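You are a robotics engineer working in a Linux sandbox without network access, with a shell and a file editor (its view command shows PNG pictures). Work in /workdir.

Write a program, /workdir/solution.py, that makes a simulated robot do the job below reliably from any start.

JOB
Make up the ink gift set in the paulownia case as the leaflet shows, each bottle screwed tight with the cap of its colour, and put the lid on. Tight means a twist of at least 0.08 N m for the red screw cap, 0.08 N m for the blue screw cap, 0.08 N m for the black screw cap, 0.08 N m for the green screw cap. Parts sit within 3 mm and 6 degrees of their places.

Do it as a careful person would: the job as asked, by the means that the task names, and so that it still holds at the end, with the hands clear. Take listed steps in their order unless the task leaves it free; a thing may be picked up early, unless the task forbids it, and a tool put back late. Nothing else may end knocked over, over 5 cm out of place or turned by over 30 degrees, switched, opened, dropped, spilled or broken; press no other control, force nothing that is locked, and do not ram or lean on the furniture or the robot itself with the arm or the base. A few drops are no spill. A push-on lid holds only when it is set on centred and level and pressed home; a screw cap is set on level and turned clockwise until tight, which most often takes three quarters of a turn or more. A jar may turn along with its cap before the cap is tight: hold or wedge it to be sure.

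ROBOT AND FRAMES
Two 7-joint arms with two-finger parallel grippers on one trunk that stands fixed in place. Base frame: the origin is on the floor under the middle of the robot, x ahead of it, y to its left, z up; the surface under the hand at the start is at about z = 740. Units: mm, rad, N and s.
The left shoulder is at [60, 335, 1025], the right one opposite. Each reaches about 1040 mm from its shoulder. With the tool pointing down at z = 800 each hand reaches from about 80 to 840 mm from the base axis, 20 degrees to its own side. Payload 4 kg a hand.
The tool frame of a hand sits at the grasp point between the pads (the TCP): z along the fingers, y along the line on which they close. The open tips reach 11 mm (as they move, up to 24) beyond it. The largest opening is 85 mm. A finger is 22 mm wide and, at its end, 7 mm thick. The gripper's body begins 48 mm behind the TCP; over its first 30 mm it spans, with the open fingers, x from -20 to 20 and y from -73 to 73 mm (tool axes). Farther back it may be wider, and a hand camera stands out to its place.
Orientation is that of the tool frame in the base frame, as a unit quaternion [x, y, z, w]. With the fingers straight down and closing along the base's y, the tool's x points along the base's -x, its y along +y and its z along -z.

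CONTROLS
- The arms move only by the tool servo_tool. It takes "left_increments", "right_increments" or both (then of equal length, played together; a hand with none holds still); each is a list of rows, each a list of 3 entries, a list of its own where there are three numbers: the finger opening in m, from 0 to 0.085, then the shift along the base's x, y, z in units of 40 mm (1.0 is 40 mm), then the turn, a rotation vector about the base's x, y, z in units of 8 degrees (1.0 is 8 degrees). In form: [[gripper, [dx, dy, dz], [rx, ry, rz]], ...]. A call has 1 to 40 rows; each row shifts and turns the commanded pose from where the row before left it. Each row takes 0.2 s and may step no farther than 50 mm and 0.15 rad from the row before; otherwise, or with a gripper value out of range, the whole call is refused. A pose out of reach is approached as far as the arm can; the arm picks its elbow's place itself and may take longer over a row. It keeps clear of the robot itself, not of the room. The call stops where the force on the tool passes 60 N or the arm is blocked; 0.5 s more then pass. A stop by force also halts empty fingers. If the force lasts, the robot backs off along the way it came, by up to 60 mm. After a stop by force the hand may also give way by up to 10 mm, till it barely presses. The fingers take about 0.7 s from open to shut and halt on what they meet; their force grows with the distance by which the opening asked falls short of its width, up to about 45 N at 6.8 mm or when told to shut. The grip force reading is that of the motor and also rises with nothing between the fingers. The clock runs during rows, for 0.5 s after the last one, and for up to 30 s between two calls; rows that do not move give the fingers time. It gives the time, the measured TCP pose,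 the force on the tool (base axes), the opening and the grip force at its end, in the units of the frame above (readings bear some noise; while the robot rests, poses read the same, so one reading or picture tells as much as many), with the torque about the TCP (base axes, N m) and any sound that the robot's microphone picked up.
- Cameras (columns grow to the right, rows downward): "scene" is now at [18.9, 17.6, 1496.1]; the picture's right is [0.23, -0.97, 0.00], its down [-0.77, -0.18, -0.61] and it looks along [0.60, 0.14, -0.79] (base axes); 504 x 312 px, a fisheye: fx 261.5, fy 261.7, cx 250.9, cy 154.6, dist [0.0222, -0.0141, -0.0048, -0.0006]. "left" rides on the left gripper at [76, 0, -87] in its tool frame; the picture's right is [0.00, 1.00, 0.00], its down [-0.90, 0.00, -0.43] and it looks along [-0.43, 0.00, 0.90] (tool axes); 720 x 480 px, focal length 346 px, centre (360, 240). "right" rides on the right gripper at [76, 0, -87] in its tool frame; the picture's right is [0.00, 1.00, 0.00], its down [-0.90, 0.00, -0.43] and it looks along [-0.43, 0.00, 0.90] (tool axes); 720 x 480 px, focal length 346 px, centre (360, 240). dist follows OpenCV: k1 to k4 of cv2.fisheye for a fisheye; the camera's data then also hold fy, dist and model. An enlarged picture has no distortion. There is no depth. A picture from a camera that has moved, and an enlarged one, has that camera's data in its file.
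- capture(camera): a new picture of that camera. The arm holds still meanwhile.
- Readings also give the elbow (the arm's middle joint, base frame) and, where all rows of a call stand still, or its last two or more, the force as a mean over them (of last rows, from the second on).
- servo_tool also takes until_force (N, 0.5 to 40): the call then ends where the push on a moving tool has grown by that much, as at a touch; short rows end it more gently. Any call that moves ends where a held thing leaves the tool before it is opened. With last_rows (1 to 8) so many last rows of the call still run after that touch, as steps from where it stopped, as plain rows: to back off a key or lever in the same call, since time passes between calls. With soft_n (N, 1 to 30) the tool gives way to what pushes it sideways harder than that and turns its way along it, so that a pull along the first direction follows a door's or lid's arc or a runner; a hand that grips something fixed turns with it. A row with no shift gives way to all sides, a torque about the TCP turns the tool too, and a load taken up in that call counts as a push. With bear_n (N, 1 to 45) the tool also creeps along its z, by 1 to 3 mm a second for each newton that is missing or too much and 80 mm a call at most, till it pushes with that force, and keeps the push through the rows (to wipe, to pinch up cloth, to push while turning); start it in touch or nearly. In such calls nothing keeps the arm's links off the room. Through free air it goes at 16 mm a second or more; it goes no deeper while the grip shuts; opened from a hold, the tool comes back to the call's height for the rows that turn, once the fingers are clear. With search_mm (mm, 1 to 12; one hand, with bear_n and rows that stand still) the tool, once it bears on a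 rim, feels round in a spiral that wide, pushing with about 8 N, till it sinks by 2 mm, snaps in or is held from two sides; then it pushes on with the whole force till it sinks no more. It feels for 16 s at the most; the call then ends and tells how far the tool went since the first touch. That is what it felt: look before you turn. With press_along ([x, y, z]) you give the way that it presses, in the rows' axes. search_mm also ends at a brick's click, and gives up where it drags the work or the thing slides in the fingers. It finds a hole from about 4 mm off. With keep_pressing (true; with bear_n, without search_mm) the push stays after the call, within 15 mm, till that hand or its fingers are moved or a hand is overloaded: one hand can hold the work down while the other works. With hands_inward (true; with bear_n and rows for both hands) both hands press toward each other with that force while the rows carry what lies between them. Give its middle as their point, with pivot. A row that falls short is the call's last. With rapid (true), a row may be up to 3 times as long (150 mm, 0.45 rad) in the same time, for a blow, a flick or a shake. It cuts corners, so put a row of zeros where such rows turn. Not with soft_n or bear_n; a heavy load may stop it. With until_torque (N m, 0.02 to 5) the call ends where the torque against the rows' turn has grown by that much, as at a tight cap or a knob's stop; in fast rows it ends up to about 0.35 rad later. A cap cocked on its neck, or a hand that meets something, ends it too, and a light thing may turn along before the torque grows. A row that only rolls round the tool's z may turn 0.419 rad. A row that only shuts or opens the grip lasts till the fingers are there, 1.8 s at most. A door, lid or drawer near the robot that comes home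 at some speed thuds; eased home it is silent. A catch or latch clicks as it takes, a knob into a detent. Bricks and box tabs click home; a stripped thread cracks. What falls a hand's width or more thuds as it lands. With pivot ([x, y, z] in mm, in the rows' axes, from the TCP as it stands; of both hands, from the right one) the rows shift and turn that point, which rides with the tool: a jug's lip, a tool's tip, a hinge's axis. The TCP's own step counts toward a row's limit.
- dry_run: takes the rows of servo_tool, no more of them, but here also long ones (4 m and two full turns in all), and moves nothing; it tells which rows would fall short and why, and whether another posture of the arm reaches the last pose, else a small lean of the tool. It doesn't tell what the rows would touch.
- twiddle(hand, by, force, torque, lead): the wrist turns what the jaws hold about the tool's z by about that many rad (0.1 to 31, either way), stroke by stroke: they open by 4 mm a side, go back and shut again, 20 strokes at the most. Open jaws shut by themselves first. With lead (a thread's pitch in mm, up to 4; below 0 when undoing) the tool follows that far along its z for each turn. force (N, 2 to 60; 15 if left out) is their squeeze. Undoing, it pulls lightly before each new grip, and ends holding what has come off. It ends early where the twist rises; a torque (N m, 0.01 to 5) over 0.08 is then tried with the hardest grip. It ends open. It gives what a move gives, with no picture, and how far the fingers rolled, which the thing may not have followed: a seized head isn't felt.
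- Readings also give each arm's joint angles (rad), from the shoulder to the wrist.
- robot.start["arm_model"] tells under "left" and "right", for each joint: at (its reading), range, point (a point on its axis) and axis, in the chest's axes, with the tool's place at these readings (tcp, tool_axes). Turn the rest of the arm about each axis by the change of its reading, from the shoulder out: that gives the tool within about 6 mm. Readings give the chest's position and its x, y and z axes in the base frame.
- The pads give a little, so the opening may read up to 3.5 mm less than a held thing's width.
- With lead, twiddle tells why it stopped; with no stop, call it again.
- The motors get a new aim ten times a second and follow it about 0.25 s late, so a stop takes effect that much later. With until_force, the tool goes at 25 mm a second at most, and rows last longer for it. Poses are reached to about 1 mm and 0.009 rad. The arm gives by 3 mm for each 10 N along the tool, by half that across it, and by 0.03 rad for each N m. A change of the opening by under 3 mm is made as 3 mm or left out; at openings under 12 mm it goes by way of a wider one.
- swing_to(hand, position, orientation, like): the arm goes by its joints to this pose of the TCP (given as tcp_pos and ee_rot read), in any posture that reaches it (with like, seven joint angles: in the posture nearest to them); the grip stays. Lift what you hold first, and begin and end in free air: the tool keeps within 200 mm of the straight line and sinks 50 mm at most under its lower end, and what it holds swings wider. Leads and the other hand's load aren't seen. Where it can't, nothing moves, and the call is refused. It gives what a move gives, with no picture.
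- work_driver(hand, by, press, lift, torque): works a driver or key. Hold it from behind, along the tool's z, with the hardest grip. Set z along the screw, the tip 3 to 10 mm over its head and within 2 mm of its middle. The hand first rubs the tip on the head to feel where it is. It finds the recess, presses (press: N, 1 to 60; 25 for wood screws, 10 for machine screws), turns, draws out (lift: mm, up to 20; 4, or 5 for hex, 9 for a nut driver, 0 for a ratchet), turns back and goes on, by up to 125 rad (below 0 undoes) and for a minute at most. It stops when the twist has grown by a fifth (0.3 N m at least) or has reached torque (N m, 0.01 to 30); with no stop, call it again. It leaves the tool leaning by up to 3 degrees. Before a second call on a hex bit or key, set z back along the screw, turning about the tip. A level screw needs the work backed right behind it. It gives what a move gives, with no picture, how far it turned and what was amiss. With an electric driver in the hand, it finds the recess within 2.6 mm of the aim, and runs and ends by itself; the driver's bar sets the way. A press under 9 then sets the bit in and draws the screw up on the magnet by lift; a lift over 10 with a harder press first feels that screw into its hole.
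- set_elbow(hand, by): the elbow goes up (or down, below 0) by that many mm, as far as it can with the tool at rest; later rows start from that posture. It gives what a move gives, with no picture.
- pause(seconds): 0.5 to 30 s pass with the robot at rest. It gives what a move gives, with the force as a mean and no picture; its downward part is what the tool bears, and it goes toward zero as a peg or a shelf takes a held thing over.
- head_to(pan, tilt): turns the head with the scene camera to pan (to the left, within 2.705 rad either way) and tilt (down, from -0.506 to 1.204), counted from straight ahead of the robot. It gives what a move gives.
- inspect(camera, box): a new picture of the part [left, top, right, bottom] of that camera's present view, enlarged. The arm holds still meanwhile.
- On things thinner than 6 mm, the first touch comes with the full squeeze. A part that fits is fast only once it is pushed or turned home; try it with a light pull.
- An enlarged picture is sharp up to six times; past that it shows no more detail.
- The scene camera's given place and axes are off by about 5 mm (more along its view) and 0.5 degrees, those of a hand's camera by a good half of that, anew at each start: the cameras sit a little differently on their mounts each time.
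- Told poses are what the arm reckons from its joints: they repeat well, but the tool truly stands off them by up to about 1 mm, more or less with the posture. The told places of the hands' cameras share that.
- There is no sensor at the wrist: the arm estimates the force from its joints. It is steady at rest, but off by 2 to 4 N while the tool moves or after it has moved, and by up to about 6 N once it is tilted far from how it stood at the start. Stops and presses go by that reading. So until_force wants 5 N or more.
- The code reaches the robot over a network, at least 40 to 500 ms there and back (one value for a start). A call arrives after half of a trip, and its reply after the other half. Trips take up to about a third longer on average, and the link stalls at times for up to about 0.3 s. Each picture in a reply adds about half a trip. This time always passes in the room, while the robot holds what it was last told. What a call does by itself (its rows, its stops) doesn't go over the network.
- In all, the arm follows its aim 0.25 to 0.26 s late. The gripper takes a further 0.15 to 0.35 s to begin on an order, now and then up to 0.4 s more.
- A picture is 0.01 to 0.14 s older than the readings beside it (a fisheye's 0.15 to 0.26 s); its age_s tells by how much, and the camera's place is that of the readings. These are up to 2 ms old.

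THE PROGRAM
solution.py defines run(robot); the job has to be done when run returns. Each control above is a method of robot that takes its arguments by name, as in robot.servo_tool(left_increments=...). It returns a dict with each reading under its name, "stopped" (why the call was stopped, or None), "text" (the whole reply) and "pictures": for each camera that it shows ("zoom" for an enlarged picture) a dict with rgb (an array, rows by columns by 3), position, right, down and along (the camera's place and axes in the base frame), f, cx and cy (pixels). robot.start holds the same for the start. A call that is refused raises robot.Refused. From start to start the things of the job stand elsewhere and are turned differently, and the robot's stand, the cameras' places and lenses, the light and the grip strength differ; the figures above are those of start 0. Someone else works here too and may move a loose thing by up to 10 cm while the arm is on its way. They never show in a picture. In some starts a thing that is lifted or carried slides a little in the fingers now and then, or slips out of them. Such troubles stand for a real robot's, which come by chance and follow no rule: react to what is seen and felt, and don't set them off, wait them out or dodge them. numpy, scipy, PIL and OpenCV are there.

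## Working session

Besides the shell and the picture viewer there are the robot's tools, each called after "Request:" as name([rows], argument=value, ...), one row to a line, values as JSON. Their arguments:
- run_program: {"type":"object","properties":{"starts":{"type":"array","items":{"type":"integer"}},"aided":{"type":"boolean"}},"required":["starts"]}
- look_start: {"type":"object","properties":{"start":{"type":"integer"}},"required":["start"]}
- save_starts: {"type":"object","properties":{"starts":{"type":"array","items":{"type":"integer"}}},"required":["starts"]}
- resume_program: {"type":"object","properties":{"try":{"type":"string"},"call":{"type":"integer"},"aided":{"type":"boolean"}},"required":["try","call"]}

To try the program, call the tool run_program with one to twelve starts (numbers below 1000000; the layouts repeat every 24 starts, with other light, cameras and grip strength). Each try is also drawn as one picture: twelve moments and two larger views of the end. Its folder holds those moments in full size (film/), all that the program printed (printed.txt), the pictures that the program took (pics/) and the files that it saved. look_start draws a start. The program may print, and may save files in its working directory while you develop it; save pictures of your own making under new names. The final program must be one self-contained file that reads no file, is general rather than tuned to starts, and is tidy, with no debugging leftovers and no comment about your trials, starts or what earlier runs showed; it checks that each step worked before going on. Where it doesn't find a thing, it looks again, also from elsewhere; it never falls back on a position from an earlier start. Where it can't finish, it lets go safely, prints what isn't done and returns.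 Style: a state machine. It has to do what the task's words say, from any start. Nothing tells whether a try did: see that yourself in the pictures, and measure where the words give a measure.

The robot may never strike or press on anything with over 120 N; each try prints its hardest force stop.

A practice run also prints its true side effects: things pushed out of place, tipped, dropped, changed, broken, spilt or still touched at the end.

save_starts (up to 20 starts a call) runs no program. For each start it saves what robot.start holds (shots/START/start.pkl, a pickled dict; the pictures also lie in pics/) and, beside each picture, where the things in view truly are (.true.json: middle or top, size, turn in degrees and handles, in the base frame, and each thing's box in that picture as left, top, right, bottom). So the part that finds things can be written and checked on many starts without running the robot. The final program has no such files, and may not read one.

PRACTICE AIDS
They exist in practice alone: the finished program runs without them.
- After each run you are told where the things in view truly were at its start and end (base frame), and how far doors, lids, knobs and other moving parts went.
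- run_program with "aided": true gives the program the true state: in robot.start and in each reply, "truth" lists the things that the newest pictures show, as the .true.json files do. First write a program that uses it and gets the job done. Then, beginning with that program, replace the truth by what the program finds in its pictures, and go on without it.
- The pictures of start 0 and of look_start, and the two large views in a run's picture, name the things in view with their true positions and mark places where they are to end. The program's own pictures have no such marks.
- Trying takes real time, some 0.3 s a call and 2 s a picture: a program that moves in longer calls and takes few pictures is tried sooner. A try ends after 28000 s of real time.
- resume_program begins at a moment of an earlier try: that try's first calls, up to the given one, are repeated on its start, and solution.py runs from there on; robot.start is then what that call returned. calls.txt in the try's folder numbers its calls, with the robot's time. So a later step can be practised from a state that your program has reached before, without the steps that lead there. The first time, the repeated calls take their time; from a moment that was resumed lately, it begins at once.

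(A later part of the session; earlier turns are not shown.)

View /workdir/view/a.jpg

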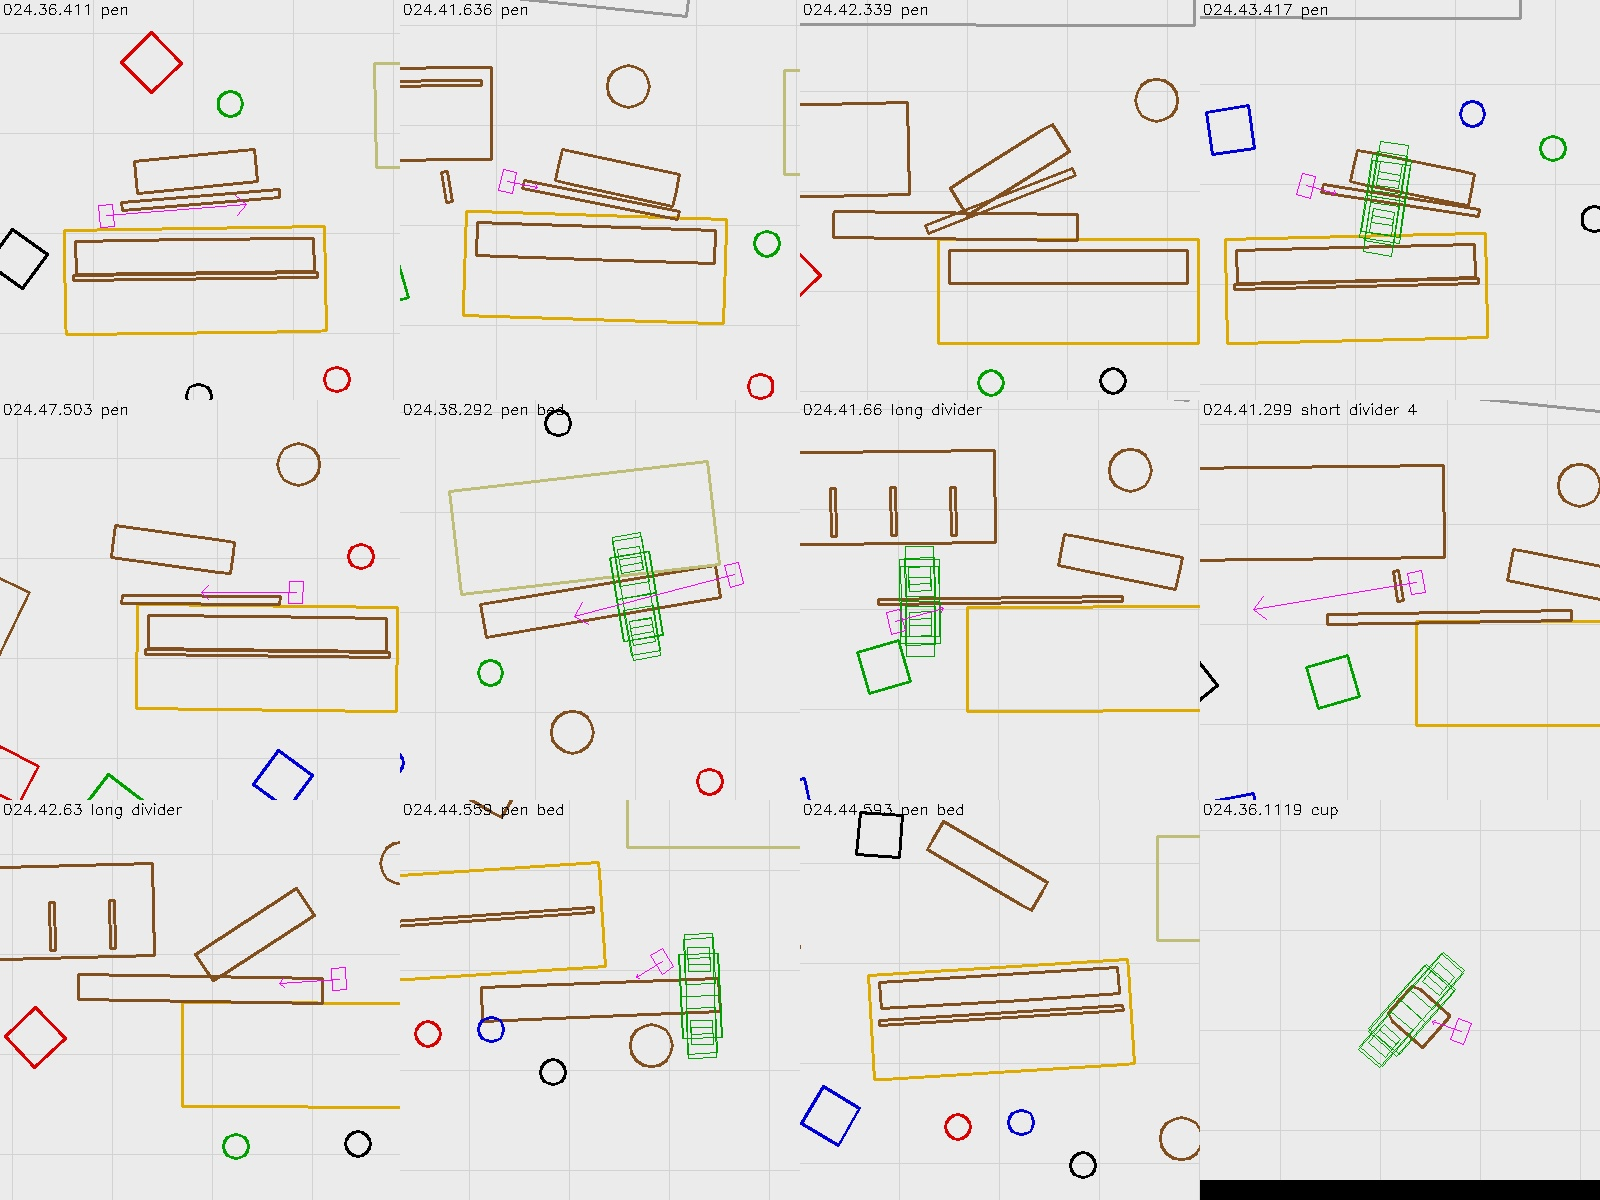

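```bash
cd /workdir && wc -l src/*.py && cat dev/build.sh && cat src/60_plan.py
```

```text
   204 src/10_geometry.py
   192 src/20_things.py
   201 src/30_seeing.py
   275 src/35_colours.py
    48 src/37_marks.py
   170 src/40_scene.py
   260 src/50_hand.py
   204 src/60_plan.py
   613 src/70_job.py
  2167 total
#!/bin/bash
# build.sh [extra files]: development build with trace hook
cd /workdir; cat src/*.py dev/debug.py "$@" > solution.py; python3 -m py_compile solution.py
# ---------------------------------------------------------------- planning

CARRY_HEIGHT = TABLE + 72
MEETING_HEIGHT = TABLE + 170
STAGING = (430.0, 0.0)
PINCH = 6.0
FINGER_ROOM = 16.0
FALLEN = 35 * DEG
LEANS = sorted(grid(spread(24, 3), spread(14, 1)) * DEG, key=lambda lean: norm(lean * (1, 4)))


@dataclasses.dataclass
class Grasp:
    hand: Hand
    tool: np.ndarray      # the tool as the fingers close
    hold: np.ndarray      # the thing in the tool frame once it is lifted
    width: float          # between the pads
    depth: float          # how far the thing reaches in between the fingers
    direct: bool = False  # whether the thing can go into the case without a new grip
    room: float = FINGER_ROOM  # by how much the fingers open wider than the thing


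def clearance(shape, pose, things):
    """The gap between a shape and the nearest of the things."""
    points = np.vstack([carry(thing.pose, np.vstack([thing.shape.points, thing.shape.hull()]))
                        for thing in things] + [np.zeros((0, 3))])
    return shape.distance(carry(inverse(pose), points)).min(initial=100)


def leaned_into_reach(hand, tool, about):
    """The pose, leaned about a point toward the shoulder until the arm reaches it."""
    axis = np.cross(UP, hand.inward(about))
    for degrees in range(0, 42, 2):
        pose = turned(tool, axis * degrees * DEG, about)
        if hand.overreach(pose) <= 0:
            break
    return hand.pulled_in(pose)


def viewpoint(hand, point, yaw, height=175.0):
    """A tool pose from which the camera sees the point clear of the fingers."""
    tool = pointing_down((*point[:2], TABLE + height), yaw) @ frame((20, 0, 0))
    return leaned_into_reach(hand, tool, point)


def usual_grip(kind, spot, yaw, pitch=0.0, roll=0.0):
    """The tool in the frame of a thing as it takes it from above, and the thing in the tool once lifted."""
    pinch = pointing_down((spot, 0, kind.tips + PINCH + 11 * (abs(pitch) + abs(roll))), yaw)
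    pitched = frame(rotvec=(0, pitch, 0)) @ frame((0, 0, PINCH - finger_reach(kind.width)))
    return pinch @ frame(rotvec=(roll, 0, 0)) @ pitched, inverse(pinch @ pitched)


def usual_places(kind):
    return itertools.product(kind.spots, np.arange(0, 360, 180 if kind.sides == 2 else 15) * DEG)


def reaches_place(hand, thing, hold, case):
    return hand.overreach(shifted(case @ thing.place, (thing.kind.entry + 8) * UP) @ inverse(hold)) <= 0


def grasps_at(hand, thing, spot, yaw, case):
    """The grasp with the least lean that the hand reaches; for a long thing also one that reaches its place."""
    kind, grasps = thing.kind, []
    for pitch, roll in LEANS:
        tool, hold = usual_grip(kind, spot, yaw, pitch, roll)
        short_by = hand.overreach(shifted(thing.pose @ tool, 20 * UP))
        if short_by > 130 and not (pitch or roll):
            break
        if short_by > 0:
            continue
        reaches = reaches_place(hand, thing, hold, case)
        if reaches or not grasps:
            steady = kind.width < 15 or bool(grasps) or not (pitch or roll)
            grasps.append(Grasp(hand, thing.pose @ tool, hold, kind.width, kind.depth(), reaches and steady))
        if reaches or kind not in (LONG_DIVIDER, BED, PEN, LID):
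            break
    return grasps


def grasps_across(hand, thing, waist):
    """Grasps from above at a waist of a thing that has fallen over."""
    hull, middle = thing.shape.hull(), carry(thing.pose, waist)
    height = middle[2] - carry(thing.pose, hull)[:, 2].min()
    yaws = np.arange(0, 360, 90 if thing.kind.sides else 10) * DEG
    axes = [*np.c_[np.cos(yaws), np.sin(yaws), 0 * yaws], *([UP, -UP] if thing.kind.sides == 2 else [])]
    for axis, pitch in itertools.product(axes, spread(24, 6) * DEG):
        width, across = np.ptp(hull @ axis), thing.pose[:3, :3] @ axis
        if width > 60 or abs(across[2]) > np.sin(FALLEN):
            continue
        across[2] *= abs(across[2]) > 0.15
        turn = axes_from(across, -UP) @ frame(rotvec=(0, pitch, 0))
        bite = min(PINCH, height - 1 - np.abs(turn[2, :2]) @ (11, width / 2 + 15))
        tool = frame(middle) @ turn @ frame((0, 0, bite - finger_reach(width)))
        if bite > -2 and hand.overreach(shifted(tool, 20 * UP)) <= 0:
            hold = inverse(tool) @ thing.pose
            squaring = np.cross(hold[:3, :3] @ axis, (0, 1, 0))
            yield Grasp(hand, tool, turned(hold, squaring, carry(hold, waist)), width, bite + min(height, 30))


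def plan_grasp(scene, hands, thing):
    """The grasp that keeps clear of the neighbours, leans least and needs no second grip."""
    kind, fallen = thing.kind, tilt_of(thing.pose) > FALLEN
    neighbours = scene.others(thing, thing.stand, scene.rack if kind in DIVIDERS and not fallen else None)
    usual = (grasp for hand in hands for spot, yaw in usual_places(kind) if not fallen
             for grasp in grasps_at(hand, thing, spot, yaw, scene.case.pose))
    makeshift = (grasp for hand in hands for waist in kind.waists for grasp in grasps_across(hand, thing, waist))

    def gap(grasp, room=FINGER_ROOM):
        return clearance(hand_shape(grasp.width + room), grasp.tool, neighbours)

    def cost(grasp):
        roll, pitch, _ = lean_of(grasp.tool) @ grasp.tool[:3, :3] / DEG
        *_, elbow, _, bend, last_joint = grasp.hand.posture(grasp.tool)
        return (max(0.0, 12 - gap(grasp)) ** 2 / 8 + abs(grasp.hold[0, 3]) / 50
                + abs(pitch) / 4 + abs(roll) + (0 if grasp.direct else 30 if kind.width < 10 else 7)
                + grasp.hand.overreach(grasp.tool) / 100 + 50 * (elbow > 2.6 or bend > 2)
                + abs(last_joint - (0 if kind.sides == 2 else 2.4)) / 10 + (abs(last_joint) > 2.9))

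    for grasps in (usual, makeshift):
        for grasp, room in itertools.product(sorted(grasps, key=cost), (FINGER_ROOM, FINGER_ROOM / 2)):
            if gap(grasp, room) > room / 4 - 2 and (not fallen or any(second_grips(kind, grasp.hold, grasp.width))):
                return dataclasses.replace(grasp, room=room)
    return None


def plan_nudge(scene, hands, thing):
    """A push with shut fingers that brings a hemmed-in thing out into the open, as (hand, tool, shift)."""
    relief, fingers = Relief(scene.solids(thing)), gripper_shape(2).filling(8) * (1.15, 1, 1)
    middle = carry(thing.pose, thing.shape.middle())
    body = carry(thing.pose, thing.shape.filling(5)) - middle
    level = max(body[:, 2].min(), TABLE - middle[2]) + 2 + finger_reach(0)
    plans = []
    for yaw, aside in grid(yaw_of(thing.pose) + np.arange(0, 360, 5) * DEG, (0, -8, 8)):
        pushing = upright(*middle, yaw)
        ahead, across, _ = (body @ pushing[:3, :3]).T
        behind = ahead[np.abs(across - aside) < 14].min(initial=0) - 16
        tool = pushing @ pointing_down((behind, aside, level), np.pi / 2)
        shifts = np.arange(0, 170, 5)[:, None] * pushing[:3, 0]
        gaps = relief.gaps(np.vstack([carry(tool, fingers), middle + body / 3]) + shifts[:, None]).min(1)
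        for hand, shift in itertools.product(hands, shifts[np.minimum.accumulate(gaps) > 0][6:]):
            if max(hand.overreach(shifted(tool, 50 * UP + end)) for end in (0, shift)) <= 0:
                merit = min(relief.room(middle + shift), 55) - norm(shift) / 10 - abs(aside) / 4
                plans.append((merit - norm(middle + shift - (*STAGING, TABLE)) / 20, hand, tool, shift))
    return max(plans, key=lambda plan: plan[0], default=[None] * 4)[1:]


def second_grips(kind, held, width):
    """The usual grips for which a hand that holds the thing so leaves room, as (merit, hold, way up)."""
    in_the_way, shape = hand_shape(width + 8).filling(8), hand_shape(kind.width + FINGER_ROOM)
    ways_up = (np.eye(4), UPSIDE_DOWN) if kind in DIVIDERS else (np.eye(4),)
    for (spot, yaw), way_up, shallower in itertools.product(usual_places(kind), ways_up, (0, 4, 8)):
        hold = frame((0, 0, shallower)) @ usual_grip(kind, spot, yaw)[1]
        gap = shape.distance(carry(hold @ way_up @ inverse(held), in_the_way)).min()
        if gap > 1.8:
            yield min(gap, 8) - 2 * shallower, hold, way_up


def plan_handover(scene, giver, thing, held):
    """Where one hand offers a thing that it holds anyhow, and how the other takes it in the usual grip."""
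    kind, taker, giving = thing.kind, giver.other, inverse(held)
    meeting = np.r_[free_spot(scene, thing, np.eye(4))[:2, 3].clip((420, -60), (500, 60)), MEETING_HEIGHT]
    plans = []
    for merit, hold, way_up in second_grips(kind, held, giver.width):
        taking = inverse(hold @ way_up)
        both_hands = giving[:3] + taking[:3]
        level = axes_from(giver.side * (taking - giving)[:3, 2], 0.05 * giving[:3, 0] - both_hands[:, 2])
        pose = frame(meeting) @ inverse(level)
        direct = kind in DIVIDERS and merit > 0 and reaches_place(taker, thing, hold, scene.case.pose)
        plans.append((merit - abs(taker.posture(pose @ taking)[6]) / 10, pose @ giving,
                      Grasp(taker, pose @ taking, hold, kind.width, kind.depth(), direct)))
    return max(plans, key=lambda plan: plan[0], default=[None] * 3)[1:]


def free_spot(scene, thing, turn):
    """A pose on the bare table, within easy reach of both hands, to set a thing down turned so."""
    turn = frame(rotvec=rotvec_of(turn))
    level = TABLE - carry(turn, thing.shape.hull())[:, 2].min()
    poses = [shifted(turn, place) for place in grid(range(290, 480, 20), spread(200, 20), [level])]
    return max(poses, key=lambda pose: min(clearance(thing.shape, pose, scene.others(thing)), 50)
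               - norm(pose[:2, 3] - STAGING) / 20)


def bent_routes(scene, hand, route, thing, hold):
    """Yields the route bent sideways, the best first: short, and over bare table in case a held thing falls."""
    *poses, goal = route
    share = np.linspace(0, 1, len(poses))
    bends = grid(*[spread(300, 100)] * 4).reshape(-1, 2, 2)
    shifts = 3 * np.c_[share * (1 - share) ** 2, share ** 2 * (1 - share)] @ bends
    paths = np.array(poses)[:, :2, 3] + shifts
    risks = 5.0 * ((paths[..., 0] < 300) | (np.abs(paths[..., 1]) > 540) | (norm(paths - hand.shoulder[:2]) > 710))
    if hold is not None:
        length, width, _ = np.ptp(thing.shape.hull(), axis=0)
        spine = grid(spread(max(length - width, 0) / 2, 50), [0], [0])
        under = np.array([carry(pose @ hold, spine)[:, :2] for pose in poses]) + shifts[:, :, None]
        clutter = np.vstack([carry(other.pose, other.shape.filling(15)) for other in scene.others(thing)])
        gaps = cKDTree(clutter[:, :2]).query(under, distance_upper_bound=100)[0].min(2) - width / 2
        risks += np.clip(1 - gaps / 30, 0, 1)
    costs = (norm(np.diff(paths, axis=1)) * (1 + 2.5 * (risks[:, 1:] + risks[:, :-1]))).sum(1)
    costs += norm(bends).sum(1) / 20
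    for nearer in (-600, 200, 400, 600):
        best = np.where(bends[:, :, 0].sum(1) <= -nearer, costs, np.inf).argmin()
        yield [hand.pulled_in(shifted(pose, (*shift, 0))) for pose, shift in zip(poses, shifts[best])] + [goal]
```

```bash
cd /workdir && cat src/70_job.py
```

```text
# ---------------------------------------------------------------- the job

State = enum.Enum("State", "SURVEY CALIBRATE CHOOSE FIND GRASP STAGE PRESENT ALIGN INSERT RELEASE CHECK PRESS "
                           "SCREW BRACE REGRIP UNSCREW SEARCH SWEEP EXAMINE NUDGE HAND_OVER FIND_CASE FINISH DONE")
PATIENCE = 10    # how often a state may come up for one part
HOVER = 10.0     # gap under a part that waits over its place
LEAD = 3.0       # of the bottles' thread, for each turn
TWIST = 0.28     # N m at which a cap counts as tight, well above both the need and the noise
SEATED = 2.5     # how high a part may stand and be taken as home
PECKS = ((0, 0), (0, 0), (1, 0), (-1, 0), (0, 1), (0, -1))
PEN_ON_REST = frame((9, 0, 13))
SLIDES = (  # by how much better it has to fit that a part has slid in the fingers, and how far
    (0.0, slack((0.8, 1, 0.7), (0.3, 0.3, 2))),
    (0.06, slack((6, 1, 6), (0.3, 5, 6))),
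    (0.12, slack((10, 1, 10), (0.3, 25, 10))),
)


class Job:
    """The state machine. Each state is a method that returns the next state."""

    def __init__(self, robot):
        self.robot = robot
        self.hands = left, right = Hand(robot, "left"), Hand(robot, "right")
        left.other, right.other = right, left
        self.head = Head(robot, self.hands)
        self.scene = Scene()
        self.visits = collections.Counter()
        self.last = None    # the state before the present one
        self.hand = None    # the working hand
        self.holder = None  # the other one while it holds the case down; else it is parked
        self.part = None    # the part whose turn it is
        self.hold = None    # its pose in the tool frame while it is held
        self.target = None  # its place in the case, as the working hand reckons it
        self.tight = 0      # in how many grips running a cap has been felt tight

    def run(self, state=State.SURVEY):
        while state is not State.DONE:
            self.visits[state] += 1
            trace("state", self, state)
            if self.visits[state] > PATIENCE:
                print(f"Giving up: {state.name} keeps failing.")
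                state = State.DONE if state is State.FINISH else State.FINISH
                continue
            present = state
            try:
                state = getattr(self, state.name.lower())()
            except Slip:
                trace("note", "SLIP", self.hand.pose @ self.hold)
                self.part.pose, self.hold = self.hand.pose @ self.hold, None
                state = State.EXAMINE
            except CaseMoved:
                state = State.FIND_CASE
            except (Blocked, self.robot.Refused) as trouble:
                print(f"{state.name} was interrupted: {trouble!r}")
                trace("note", "INTERRUPTED", repr(trouble))
            self.last = present
        missing = [part.name for part in self.scene.parts if not part.packed]
        print("Not done: " + ", ".join(missing) if missing else "The gift set is made up.")

    # ------------------------------------------------------------ states: getting to know the scene

    def survey(self):
        """Clears the head's view and finds the case."""
        self.use(None)
        view = self.head.look(np.array([570, 0, TABLE]), 720)
        for table_map in itertools.chain([TableMap(view)], self.tour()):
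            if self.scene.locate(self.scene.case, [table_map]):
                self.scene.orient(self.scene.case, [table_map.view])
                return State.CALIBRATE
        return State.FINISH

    def calibrate(self):
        """Finds how the three cameras sit, from their views of the case; then maps the table."""
        case = self.scene.case
        for hand in self.hands[::-1]:
            self.use(hand)
            views = []
            for yaw in np.arange(4) * 90 * DEG * hand.side:
                self.travel(viewpoint(hand, case.position, yaw, 150))
                views.append(hand.look())
            error, pose, share = calibrate(views, case.pose)
            trace("note", "calibrated", error, pose, share)
            if share < 0.85:
                return State.SURVEY
            hand.camera_error, case.pose = error, pose
        self.use(None)
        view = self.head.look(case.position, 330)
        seen, share = fit(case.shape, case.pose, [view], slack((22, 22, 8), (0.5, 0.5, 1.5)))
        trace("note", "head", share)
        if share < 0.75:
            return State.SURVEY
        self.head.camera_error = inverse(view.told) @ case.pose @ inverse(seen) @ view.pose
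        self.scene.survey(self.overview())
        return State.CHOOSE

    def choose(self):
        """Takes up the next part of the leaflet."""
        self.visits.clear()
        self.tight = 0
        self.part = next((part for part in self.scene.parts if not part.packed), None)
        return State.FIND if self.part else State.FINISH

    def find(self):
        """Measures the part from above with the nearer hand's camera."""
        scene, part, stand = self.scene, self.part, self.stand()
        if stand.pose is None:
            return State.SEARCH
        hand = self.use_nearer(stand.position)
        yaw = hand.bearing(pointing_down(stand.position, 0)) + hand.side * 0.3
        if stand.kind.sides == 2:
            yaw += wrap(yaw_of(stand.pose) + np.pi / 2 - yaw, np.pi)
        self.travel(viewpoint(hand, stand.position, yaw), grip=85)
        view = hand.look()
        located = part.kind not in DIVIDERS and scene.locate(stand, [TableMap(view)])
        if not (located or scene.refine(stand, view, level_slack(8, 3))):
            return State.SEARCH
        self.tell_ends([view])
        if part.kind is PEN:
            part.pose = max((stand.pose @ turn @ PEN_ON_REST for turn in (np.eye(4), HALF_TURN)),
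                            key=lambda pose: glint_fit(view, pose, slack((1, 1, 0), 0.6))[1])
        return State.GRASP

    # ------------------------------------------------------------ states: packing a part

    def grasp(self):
        grasp = plan_grasp(self.scene, self.hands, self.part)
        if grasp is None:
            return State.NUDGE if self.last is State.EXAMINE else State.EXAMINE
        trace("note", "grasp", grasp.hand.name, grasp.tool[:3, 3], heading(grasp.tool) / DEG,
              lean_of(grasp.tool) @ grasp.tool[:3, :3] / DEG, grasp.direct)
        hand = self.use(grasp.hand)
        if not self.take(grasp):
            return (State.NUDGE, State.SEARCH, State.EXAMINE, State.SEARCH)[self.visits[State.GRASP] % 4]
        shallow = (inverse(hand.pose) @ grasp.tool)[2, 3] > max(4.5, grasp.depth / 2)
        hand.move(shifted(hand.aim, 20 * UP), pace=8)
        if self.askew():
            return State.HAND_OVER
        return State.PRESENT if grasp.direct and not shallow else State.STAGE

    def stage(self):
        """Sets the part down where it can be gripped better."""
        self.set_down()
        return State.FIND if tilt_of(self.part.pose) < FALLEN and self.part.kind.width > 10 else State.EXAMINE

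    def present(self):
        """Holds the part over the case with its front to the head's camera, and measures the grip."""
        part, hand = self.part, self.hand
        self.target = self.scene.case.pose @ part.place
        if part.kind in (SHORT_DIVIDER, BOTTLE, CAP, CUP):
            turn = np.pi - heading(self.tool_at(0))
            if part.kind.sides:
                turn -= wrap(turn, 2 * np.pi / part.kind.sides)
            self.hold = self.hold @ upright(0, 0, 0, -turn)
        if part.kind is SHORT_DIVIDER:
            self.target = shifted(self.target, (-120, 0, 20)) @ upright(0, 0, 0, -hand.side * 115 * DEG)
        tried = []
        for _ in range(part.kind.sides or 1):
            self.travel(self.tool_at(part.kind.entry + 2 * HOVER))
            view = self.sight(SLIDES)
            evidence = front_evidence(view, part.kind, hand.pose @ self.hold)
            trace("note", "front", float(evidence))
            if evidence > 0:
                return State.ALIGN
            tried.append((evidence, self.hold))
            self.hold = self.hold @ upright(0, 0, 0, 2 * np.pi / part.kind.sides)
        self.hold = max(tried, key=lambda trial: trial[0])[1]
        return State.ALIGN

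    def align(self):
        """Measures once more from just over the place. What has tipped too far is gripped anew."""
        part, hand = self.part, self.hand
        goal = self.tool_at(part.kind.entry + HOVER)
        if self.askew(1.5 * DEG if part.kind is CAP else FALLEN):
            return State.STAGE
        if abs(wrap(heading(goal) - heading(hand.aim))) > 0.5:
            self.travel(goal)
        else:
            hand.move(goal, pace=12, rest=2)
        self.sight(SLIDES[:1 if part.kind is SHORT_DIVIDER else 2])
        return State.INSERT

    def insert(self):
        kind, hand = self.part.kind, self.hand
        if self.enter():
            if kind is CAP:
                return State.SCREW
            hand.move(self.tool_at(kind.drop or -3), pace=6, until_force=15)
            trace("where", "down")
            if kind is LID or kind.drop + SEATED < self.height() < kind.entry - 15:
                self.bear(28)
                trace("where", "pushed")
                self.bear(0)
            if self.height() < kind.drop + 4:
                return State.RELEASE
        hand.move(shifted(hand.pose, (kind.entry + HOVER - self.height()) * UP), pace=4)
        if kind is CAP and self.visits[State.EXAMINE] and self.visits[State.INSERT] % 3 == 2:
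            self.hold = self.hold @ frame(2 * kind.shape.middle(), (np.pi, 0, 0))  # it fell on its back
            hand.move(shifted(hand.aim, 30 * UP), pace=12)
            return State.HAND_OVER
        return State.STAGE if kind.width > 10 and self.visits[State.INSERT] % 2 == 0 else State.PRESENT

    def release(self):
        self.let_go(8)
        return State.CHECK

    def check(self):
        """Looks whether the part sits in its place."""
        part, hand, scene = self.part, self.hand, self.scene
        self.target = scene.case.pose @ part.place
        self.travel(viewpoint(hand, self.target[:3, 3], np.pi, 150), grip=85)
        views = self.views()
        if part.kind is LID:
            on = scene.refine(part, views[0], slack(4, 2), self.target)
            return State.PRESS if on and self.last is not State.PRESS else State.EXAMINE
        self.anchor(views, [(part.shape, self.target)])
        if part.kind is PEN:
            pose, merit = glint_fit(views[0], self.target, slack((12, 3, 0), 3))
            trace("note", "pen", inverse(self.target) @ pose, merit)
            in_groove = merit > 0.15 and abs((inverse(scene.case.pose) @ pose)[0, 3]) < 6
            return self.pack() if in_groove else State.EXAMINE
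        others = scene.solids(part)
        _, seated_share = fit(part.shape, self.target, views, slack(1.2, 1.5), others=others)
        trace("seated", views, part, self.target, _, seated_share, others)
        pose, share = fit(part.shape, shifted(self.target, 9 * UP), views,
                          slack((1.2, 1.2, 12), (1, 4, 1.5)), others=others)
        trace("seated", views, part, self.target, pose, share, others)
        raised = pose[2, 3] - self.target[2, 3]
        if part.kind is CAP:
            part.pose = shifted(self.target, max(raised, -1) * UP)
            if self.tight < 2:
                return State.REGRIP if self.holder else State.BRACE
        if seated_share > 0.6 and (raised < SEATED or share < seated_share + 0.07):
            return self.pack()
        return State.PRESS if self.last is not State.PRESS or self.visits[State.PRESS] % 2 else State.EXAMINE

    def press(self):
        """Presses the part home with the finger tips, and feels how high it then stands."""
        part, hand = self.part, self.hand
        grip, gaps = 30 if part.kind is CUP else 0, []
        height = part.shape.hull()[:, 2].max() + finger_reach(grip)
        for spot in {LONG_DIVIDER: (0, -100, 100), BED: (-22, 100, -100)}.get(part.kind, (0,)):
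            top = pointing_down(carry(self.target, (spot, 0, height)), np.pi)
            self.travel(shifted(top, 35 * UP), grip)
            hand.move(shifted(top, -22 * UP), pace=5, until_force=35)
            gaps.append(hand.pose[2, 3] - top[2, 3])
            hand.move(shifted(top, 35 * UP), pace=12)
        trace("note", "pressed", gaps)
        if max(np.abs(gaps[-2:])) < SEATED:
            return self.pack()
        return State.UNSCREW if part.kind is CAP else State.CHECK

    def pack(self):
        self.scene.pack(self.part)
        return State.CHOOSE

    # ------------------------------------------------------------ states: the caps

    def screw(self):
        """Turns the cap as far as the wrist goes, pressing it down lightly.

        It is tight once the twist stops the hand twice running, or the pads slide down on it.
        """
        hand, signs = self.hand, 0
        self.bear(7)
        axis = (hand.aim @ self.hold)[:2, 3]
        while signs < 2 and hand.room_clockwise() > 0.3:
            depth = hand.pose[2, 3] - hand.aim[2, 3]
            if depth < 5:
                hand.move(shifted(hand.aim, np.r_[axis - (hand.aim @ self.hold)[:2, 3], depth - 7]), pace=4, rest=2)
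            level = hand.pose[2, 3]
            free = hand.play(self.helix(min(0.6, hand.room_clockwise() - 0.1)), until_torque=TWIST)
            slid = level - hand.pose[2, 3] > 1.3
            signs = 2 if slid else 0 if free else signs + 1
            trace("turn", free, level - hand.pose[2, 3], hand, signs)
        self.tight = self.tight + 1 if signs == 2 else 0
        self.bear(0)
        return State.RELEASE

    def brace(self):
        """One hand, leaning out of the other's way, holds the case down by a far corner."""
        worker = self.hands[int(self.part.place[0, 3] > 0)] if self.part.place[0, 3] else self.hand
        holder = worker.other
        corner = self.scene.case.pose @ upright(-118 * holder.side, 44, RIM, (1 - holder.side) * np.pi / 2)
        tool = corner @ DOWN @ frame(rotvec=(0, -35 * DEG, 0)) @ frame((-11, 0, -finger_reach(0)))
        self.hand, holder.grip = worker, 0.0
        holder.follow(holder.route(shifted(tool, 25 * UP), TABLE + 130))
        holder.move_exactly(shifted(tool, 5 * UP))
        holder.move(shifted(tool, -6 * UP + holder.inward(tool[:3, 3])), pace=4)
        holder.play([holder.aim] * 5, bear_n=14, press_along=[0, 0, -1], keep_pressing=True)
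        trace("note", "braced", holder.pose[:3, 3] - tool[:3, 3], holder.force)
        self.holder = holder
        if abs(holder.pose[2, 3] - tool[2, 3]) > 5:
            self.use(worker)
        return State.CHECK

    def regrip(self):
        """Winds the wrist back and takes the cap anew."""
        yaw = np.pi if self.tight else self.hand.wound_back(pointing_down(self.part.position, 0))
        return State.SCREW if self.take_cap(yaw) else State.EXAMINE

    def unscrew(self):
        """Takes off a cap that has jammed before it was down."""
< truncated lines 304-308 >
...ifted(hand.aim, 25 * UP), pace=5)
        self.tight = 0
        self.use(hand)
        return State.STAGE

    # ------------------------------------------------------------ states: mishaps and the end

    def search(self):
        """Looks for the part all over the table with the head: on its foot, or lying anyhow."""
        self.use(None)
        maps = self.overview()
        standing = self.stand() in self.scene.survey(maps)
        if not (standing and self.visits[State.SEARCH] % 2) and self.scene.spot(self.stand(), maps):
            return State.EXAMINE
        return State.FIND if standing else State.SWEEP

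    def sweep(self):
        """Looks for the part all over the table with the hands' cameras."""
        for table_map in self.tour():
            if self.scene.spot(self.stand(), [table_map]) and (state := self.examine()) is not State.SEARCH:
                return state
        return State.SEARCH if self.visits[State.SWEEP] < 2 else State.FINISH

    def examine(self):
        """Looks from several sides at where the part is thought to be, to see how it lies."""
        part, spot = self.part, self.part.position
        hand, views = self.use_nearer(spot), []
        for winding in (4.6, 2.5, 0.4):
            yaw = hand.bearing(pointing_down(spot, 0)) + hand.side * winding
            self.travel(viewpoint(hand, spot, yaw), grip=85)
            views.append(hand.look())
        trace("examine_extra", self, views)
        part.stand = None
        if not self.scene.examine(part, [TableMap(view) for view in views]):
            return State.SEARCH
        self.tell_ends(views)
        off = inverse(self.scene.case.pose @ part.place) @ part.pose
        in_place = norm(off[:2, 3]) < 6 and off[2, 3] < max(part.kind.entry - 12, 9) and tilt_of(off) < 10 * DEG
        front_known = self.visits[State.ALIGN] or part.kind not in (BOTTLE, LONG_DIVIDER)
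        return State.CHECK if in_place and front_known and self.last is not State.CHECK else State.GRASP

    def nudge(self):
        """Pushes a part that leaves the fingers no room out into the open."""
        hand, tool, shift = plan_nudge(self.scene, self.hands, self.part)
        if hand is None:
            return State.SEARCH
        trace("note", "nudge", hand.name, tool, shift)
        self.use(hand)
        self.travel(shifted(tool, 50 * UP), grip=0)
        hand.move_exactly(shifted(tool, 40 * UP))
        if hand.move(tool, pace=8, until_force=12):
            hand.move(shifted(tool, shift), pace=5, until_force=12)
        self.part.pose = shifted(self.part.pose, (hand.pose - tool)[:3, 3] * (1, 1, 0))
        hand.move(shifted(hand.aim, -5 * unit(shift)), pace=5)
        return State.EXAMINE

    def hand_over(self):
        """Passes a part that had fallen over to the other hand, which takes it the right way up."""
        giver = self.use(self.hand)
        offer, grasp = plan_handover(self.scene, giver, self.part, self.hold)
        if grasp is None or not self.askew():
            return State.STAGE
        trace("note", "handover", giver.posture(offer), grasp.hand.posture(grasp.tool))
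        self.travel(offer)
        self.part.pose = offer @ self.hold
        taken = self.take(grasp)
        if taken:
            giver.let_go(giver.width + FINGER_ROOM, 60)
        self.use(self.hand)
        return State.PRESENT if taken and grasp.direct else State.STAGE

    def find_case(self):
        """Takes the hand out of the head's view, and looks for the case."""
        hand = self.use(self.hand)
        self.travel(shifted(hand.aim, (380, 380 * hand.side, TABLE + 150) - hand.aim[:3, 3]))
        self.part.pose = None if self.hold is None else hand.pose @ self.hold
        found = self.scene.locate_case([TableMap(self.head.look(self.scene.case.position, 620))])
        self.part.pose = self.scene.case.pose @ self.part.place
        if not found:
            return State.FIND_CASE
        trace("note", "case", self.scene.case.pose)
        return State.CHECK if self.hold is None else State.PRESENT

    def finish(self):
        """Lets go of what is still held, in its place or on the table, and clears the hands."""
        if self.hold is not None:
            off = carry(inverse(self.scene.case.pose @ self.part.place), (self.hand.pose @ self.hold)[:3, 3])
            if norm(off) < self.part.kind.entry:
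                self.let_go(8)
            else:
                self.set_down()
        self.use(None)
        return State.DONE

    # ------------------------------------------------------------ moving

    def use(self, hand):
        """Makes this the working hand, with the other one parked."""
        if self.holder:
            holder, self.holder = self.holder, None
            holder.move(shifted(holder.aim, 45 * UP), pace=12, rest=2)
            holder.aim = holder.pose.copy()
        for other in sorted(self.hands, key=lambda other: -other.side * other.pose[1, 3]):
            if other is not hand:
                other.park()
        self.hand = hand
        return hand

    def use_nearer(self, point):
        return self.use(min(self.hands, key=lambda hand: norm(hand.shoulder - point)))

    def travel(self, goal, grip=None, hand=None):
        """Takes a hand, else the working one, to the goal: over the things and round the leaflet."""
        hand = hand or self.hand
        hand.grip = hand.grip if grip is None else grip
        hold = self.hold if hand is self.hand else None
        bodies = [(hand_shape(hand.grip), np.eye(4)), *([] if hold is None else [(self.part.shape, hold)])]
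        below = max(pose[2, 3] - carry(pose @ offset, shape.hull())[:, 2].min()
                    for pose in hand.route(goal, TABLE)[::4] for shape, offset in bodies)
        leaflet = [thing for thing in self.scene.others() if thing.kind is LEAFLET]
        for route in bent_routes(self.scene, hand, hand.route(goal, CARRY_HEIGHT + below), self.part, hold):
            if all(clearance(shape, pose @ offset, leaflet) > 15
                   for pose in route[2:-3] for shape, offset in bodies):
                break
        hand.follow(route, ROW_SHIFT if hold is None else 30)

    def take(self, grasp):
        """Looks at the part once more from close by, and grips it. Tells whether it is held."""
        hand, stand, offered = grasp.hand, self.stand(), grasp.hand.other.loaded
        planned = stand.pose
        near = hand.pulled_in(grasp.tool @ frame((0, 0, -grasp.depth - 30)))
        self.travel(near, grasp.width + grasp.room, hand)
        if not (self.scene.refine(stand, hand.look(), slack(4, 6) if offered else level_slack(3, 2)) or offered):
            return False
        tool = stand.pose @ inverse(planned) @ grasp.tool
        hand.move_exactly(tool @ frame((0, 0, -grasp.depth - 3)))
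        if not hand.move(tool, pace=8, rest=2, until_force=12):
            hand.move(hand.pose @ frame((0, 0, -0.5)), pace=4, rest=1)
        if not ((inverse(hand.pose) @ tool)[2, 3] < min(5.5, grasp.depth - 2) and hand.close_on(grasp.width)):
            trace("note", "NOT TAKEN", hand.opening, hand.force, inverse(hand.pose) @ tool)
            hand.let_go(grasp.width + grasp.room, grasp.depth + 10)
            return False
        off = inverse(hand.pose) @ tool
        trace("note", "closed", hand.opening, hand.force, off)
        self.hand, self.hold = hand, frame(off[:3, 3] * (1, 0, 1), rotvec_of(off) * (0, 1, 0)) @ grasp.hold
        return True

    def take_cap(self, yaw):
        tool, hold = usual_grip(CAP, 0, yaw - yaw_of(self.part.pose))
        return self.take(Grasp(self.hand, self.part.pose @ tool, hold, CAP.width, CAP.depth()))

    def let_go(self, room):
        hand = self.hand
        self.part.pose, self.hold = hand.pose @ self.hold, None
        hand.let_go(hand.width + room)

    def set_down(self):
        """Sets the held part on a free spot, as nearly upright as the hand may lean for it."""
        pose = pointing_down((0, 0, 0), heading(self.hand.aim)) @ self.hold
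        righting = min(tilt_of(pose), 30 * DEG) if tilt_of(pose) < 60 * DEG else 0
        spot = free_spot(self.scene, self.part, frame(rotvec=unit(np.cross(pose[:3, 2], UP)) * righting) @ pose)
        tool = spot @ inverse(self.hold)
        self.travel(shifted(tool, 40 * UP))
        self.hand.move(shifted(tool, -6 * UP), pace=4, until_force=7)
        trace("note", "staged", self.hand.pose @ self.hold, self.hand.force)
        self.let_go(FINGER_ROOM)

    def bear(self, depth):
        """Aims that far below where the tool is held up; the arm's give makes 1.2 N of each mm."""
        hand = self.hand
        deeper = depth - (hand.pose[2, 3] - hand.aim[2, 3])
        hand.move(shifted(hand.aim, deeper * (hand.inward(hand.aim[:3, 3]) / 15 - UP)), pace=4, rest=2)

    def helix(self, turn):
        """Poses that turn the held cap clockwise by that angle, following the thread."""
        aim = self.hand.aim
        return [shifted(turned(aim, -angle * UP, (aim @ self.hold)[:3, 3]), -angle / (2 * np.pi) * LEAD * UP)
                for angle in np.linspace(0, turn, int(abs(turn) / 0.07) + 2)[1:]]

    def tool_at(self, height):
        """The tool pose that holds the part so high over its place."""
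        return shifted(self.target, height * UP) @ inverse(self.hold)

    def askew(self, limit=FALLEN):
        return tilt_of(DOWN @ self.hold) > limit

    def height(self):
        """How far the highest corner of the held part is above where it belongs."""
        hull = self.part.shape.hull()
        return (carry(inverse(self.target) @ self.hand.pose @ self.hold, hull) - hull)[:, 2].max()

    def enter(self):
        """Tries the place, and then spots around it, until the part goes in."""
        hand, above = self.hand, self.part.kind.entry + 3
        hand.move_exactly(self.tool_at(above), 5)
        for miss in PECKS:
            hand.move(shifted(self.tool_at(above), (*miss, 0)), pace=4)
            if self.dip(np.r_[miss, 0]):
                return True
            if self.askew():
                break
            hand.make_up_error()
        return False

    def dip(self, miss):
        """Lowers the part bit by bit until it is well in, with one wiggle where it is held up."""
        hand, kind = self.hand, self.part.kind
        enough, wiggled = max(kind.entry - 6, kind.drop + 2.5), False
        for _ in range(8):
            goal = max(min(self.height(), kind.entry) - 3.5, kind.drop)
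            hand.move(shifted(self.tool_at(goal), miss), pace=2, rest=2)
            if kind in (LONG_DIVIDER, BED, LID):
                self.sight(SLIDES[:2])
            trace("where", "dip")
            if self.height() > max(goal + 1.5, enough):
                if wiggled:
                    break
                self.wiggle(shifted(hand.aim, (hand.pose[2, 3] - hand.aim[2, 3] - 1.5) * UP), 1.1)
                wiggled = True
                trace("where", "wiggled")
            if self.height() <= enough:
                return True
        return False

    def wiggle(self, tool, radius):
        """Rubs the part round in small circles, turning it a little to and fro."""
        poses = []
        twist = radius / max(norm(self.part.shape.hull()[:, :2]).max(), 40)
        for angle in np.arange(16) * np.pi / 4:
            pose = shifted(tool, radius * np.array([np.cos(angle), np.sin(angle), 0]))
            poses.append(turned(pose, UP * twist * np.sin(1.5 * angle), pose[:3, 3]))
        self.hand.play(poses + [tool] * 3)

    # ------------------------------------------------------------ measuring

    def stand(self):
        """What is looked for to find the part: the glass pen is found by its rest."""
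        return self.part.stand or self.part

    def overview(self):
        return [TableMap(self.head.look(np.array([570, y, TABLE]), 720)) for y in (350, -350, 0)]

    def tour(self):
        """Yields maps from each hand's camera, taken all over its side of the table."""
        for hand, (x, y) in itertools.product(self.hands, ((400, 400), (400, 100), (660, 100), (660, 400))):
            self.use(hand)
            self.travel(viewpoint(hand, np.array([x, y * hand.side, TABLE]), np.pi, 230), grip=85)
            yield TableMap(hand.look())

    def tell_ends(self, views):
        """Settles which way round the bed or the lid lies."""
        part = self.part
        if part.kind is BED:
            self.scene.orient(part, views)
        if part.kind is LID and sum(brand_evidence(view, part.pose) for view in views) < 0:
            part.pose = part.pose @ HALF_TURN

    def views(self):
        """Pictures of the case from the working hand and from the head."""
        return self.hand.look(), self.head.look(self.scene.case.position + 30 * UP, 335)

    def anchor(self, views, held):
        """Measures the case, in the end by the first view alone, and sets the other views by it."""
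        case, pivot = self.scene.case, self.hand.pose
        others = [*self.scene.solids(case, self.part), *held]
        rough, share = fit(case.shape, case.pose, views, slack((7, 7, 1.5), (0.2, 0.2, 4)), pivot, others)
        trace("note", "rough", float(share))
        if share < 0.55:
            raise CaseMoved
        here, share = fit(case.shape, rough, views[:1], slack(1.5, (0.2, 0.2, 0.5)), pivot, others)
        trace("anchor", views[0], case, here, share, others, pivot)
        for view in views[1:]:
            register(view, case.shape, here, others)
        ends = borne_out([Match(views[-1], CASE_ENDS, here, 2, others)], here)
        trace("note", "ends", float(ends))
        if ends < 0.6:
            raise CaseMoved
        self.target = here @ self.part.place
        self.scene.move_case(here)

    def sight(self, slides):
        """Measures the case and how the part sits in the fingers. Gives the head's view."""
        part, hand = self.part, self.hand
        pose, pads = hand.pose @ self.hold, hand.pose @ frame((0, 0, 15))
        views = self.views()
        if part.kind is not LID:
            self.anchor(views, [(part.shape, pose)])
        others = self.scene.solids(part)
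        if part.kind is not PEN:
            fits = []
            for rank, (doubt, play) in enumerate(slides):
                tipping = 0.05 if part.kind is CAP and rank < 2 else 1
                spinning = 1 if part.kind is BOTTLE else 0.1
                seen, share = fit(part.shape, pose, views, play * (1, 1, 1, 1, tipping, spinning), pads, others)
                trace("inhand", views, part, pose, seen, share, others, pads)
                fits.append((seen, share - doubt))
            pose = max(fits, key=lambda result: result[1])[0]
            self.hold = inverse(hand.pose) @ pose
        if part.kind is LID and self.height() > LID.entry - 2:
            register(views[1], part.shape, pose, others)
            self.anchor(views[1:], [(part.shape, pose)])
        return views[1]


def run(robot):
    Job(robot).run()
```

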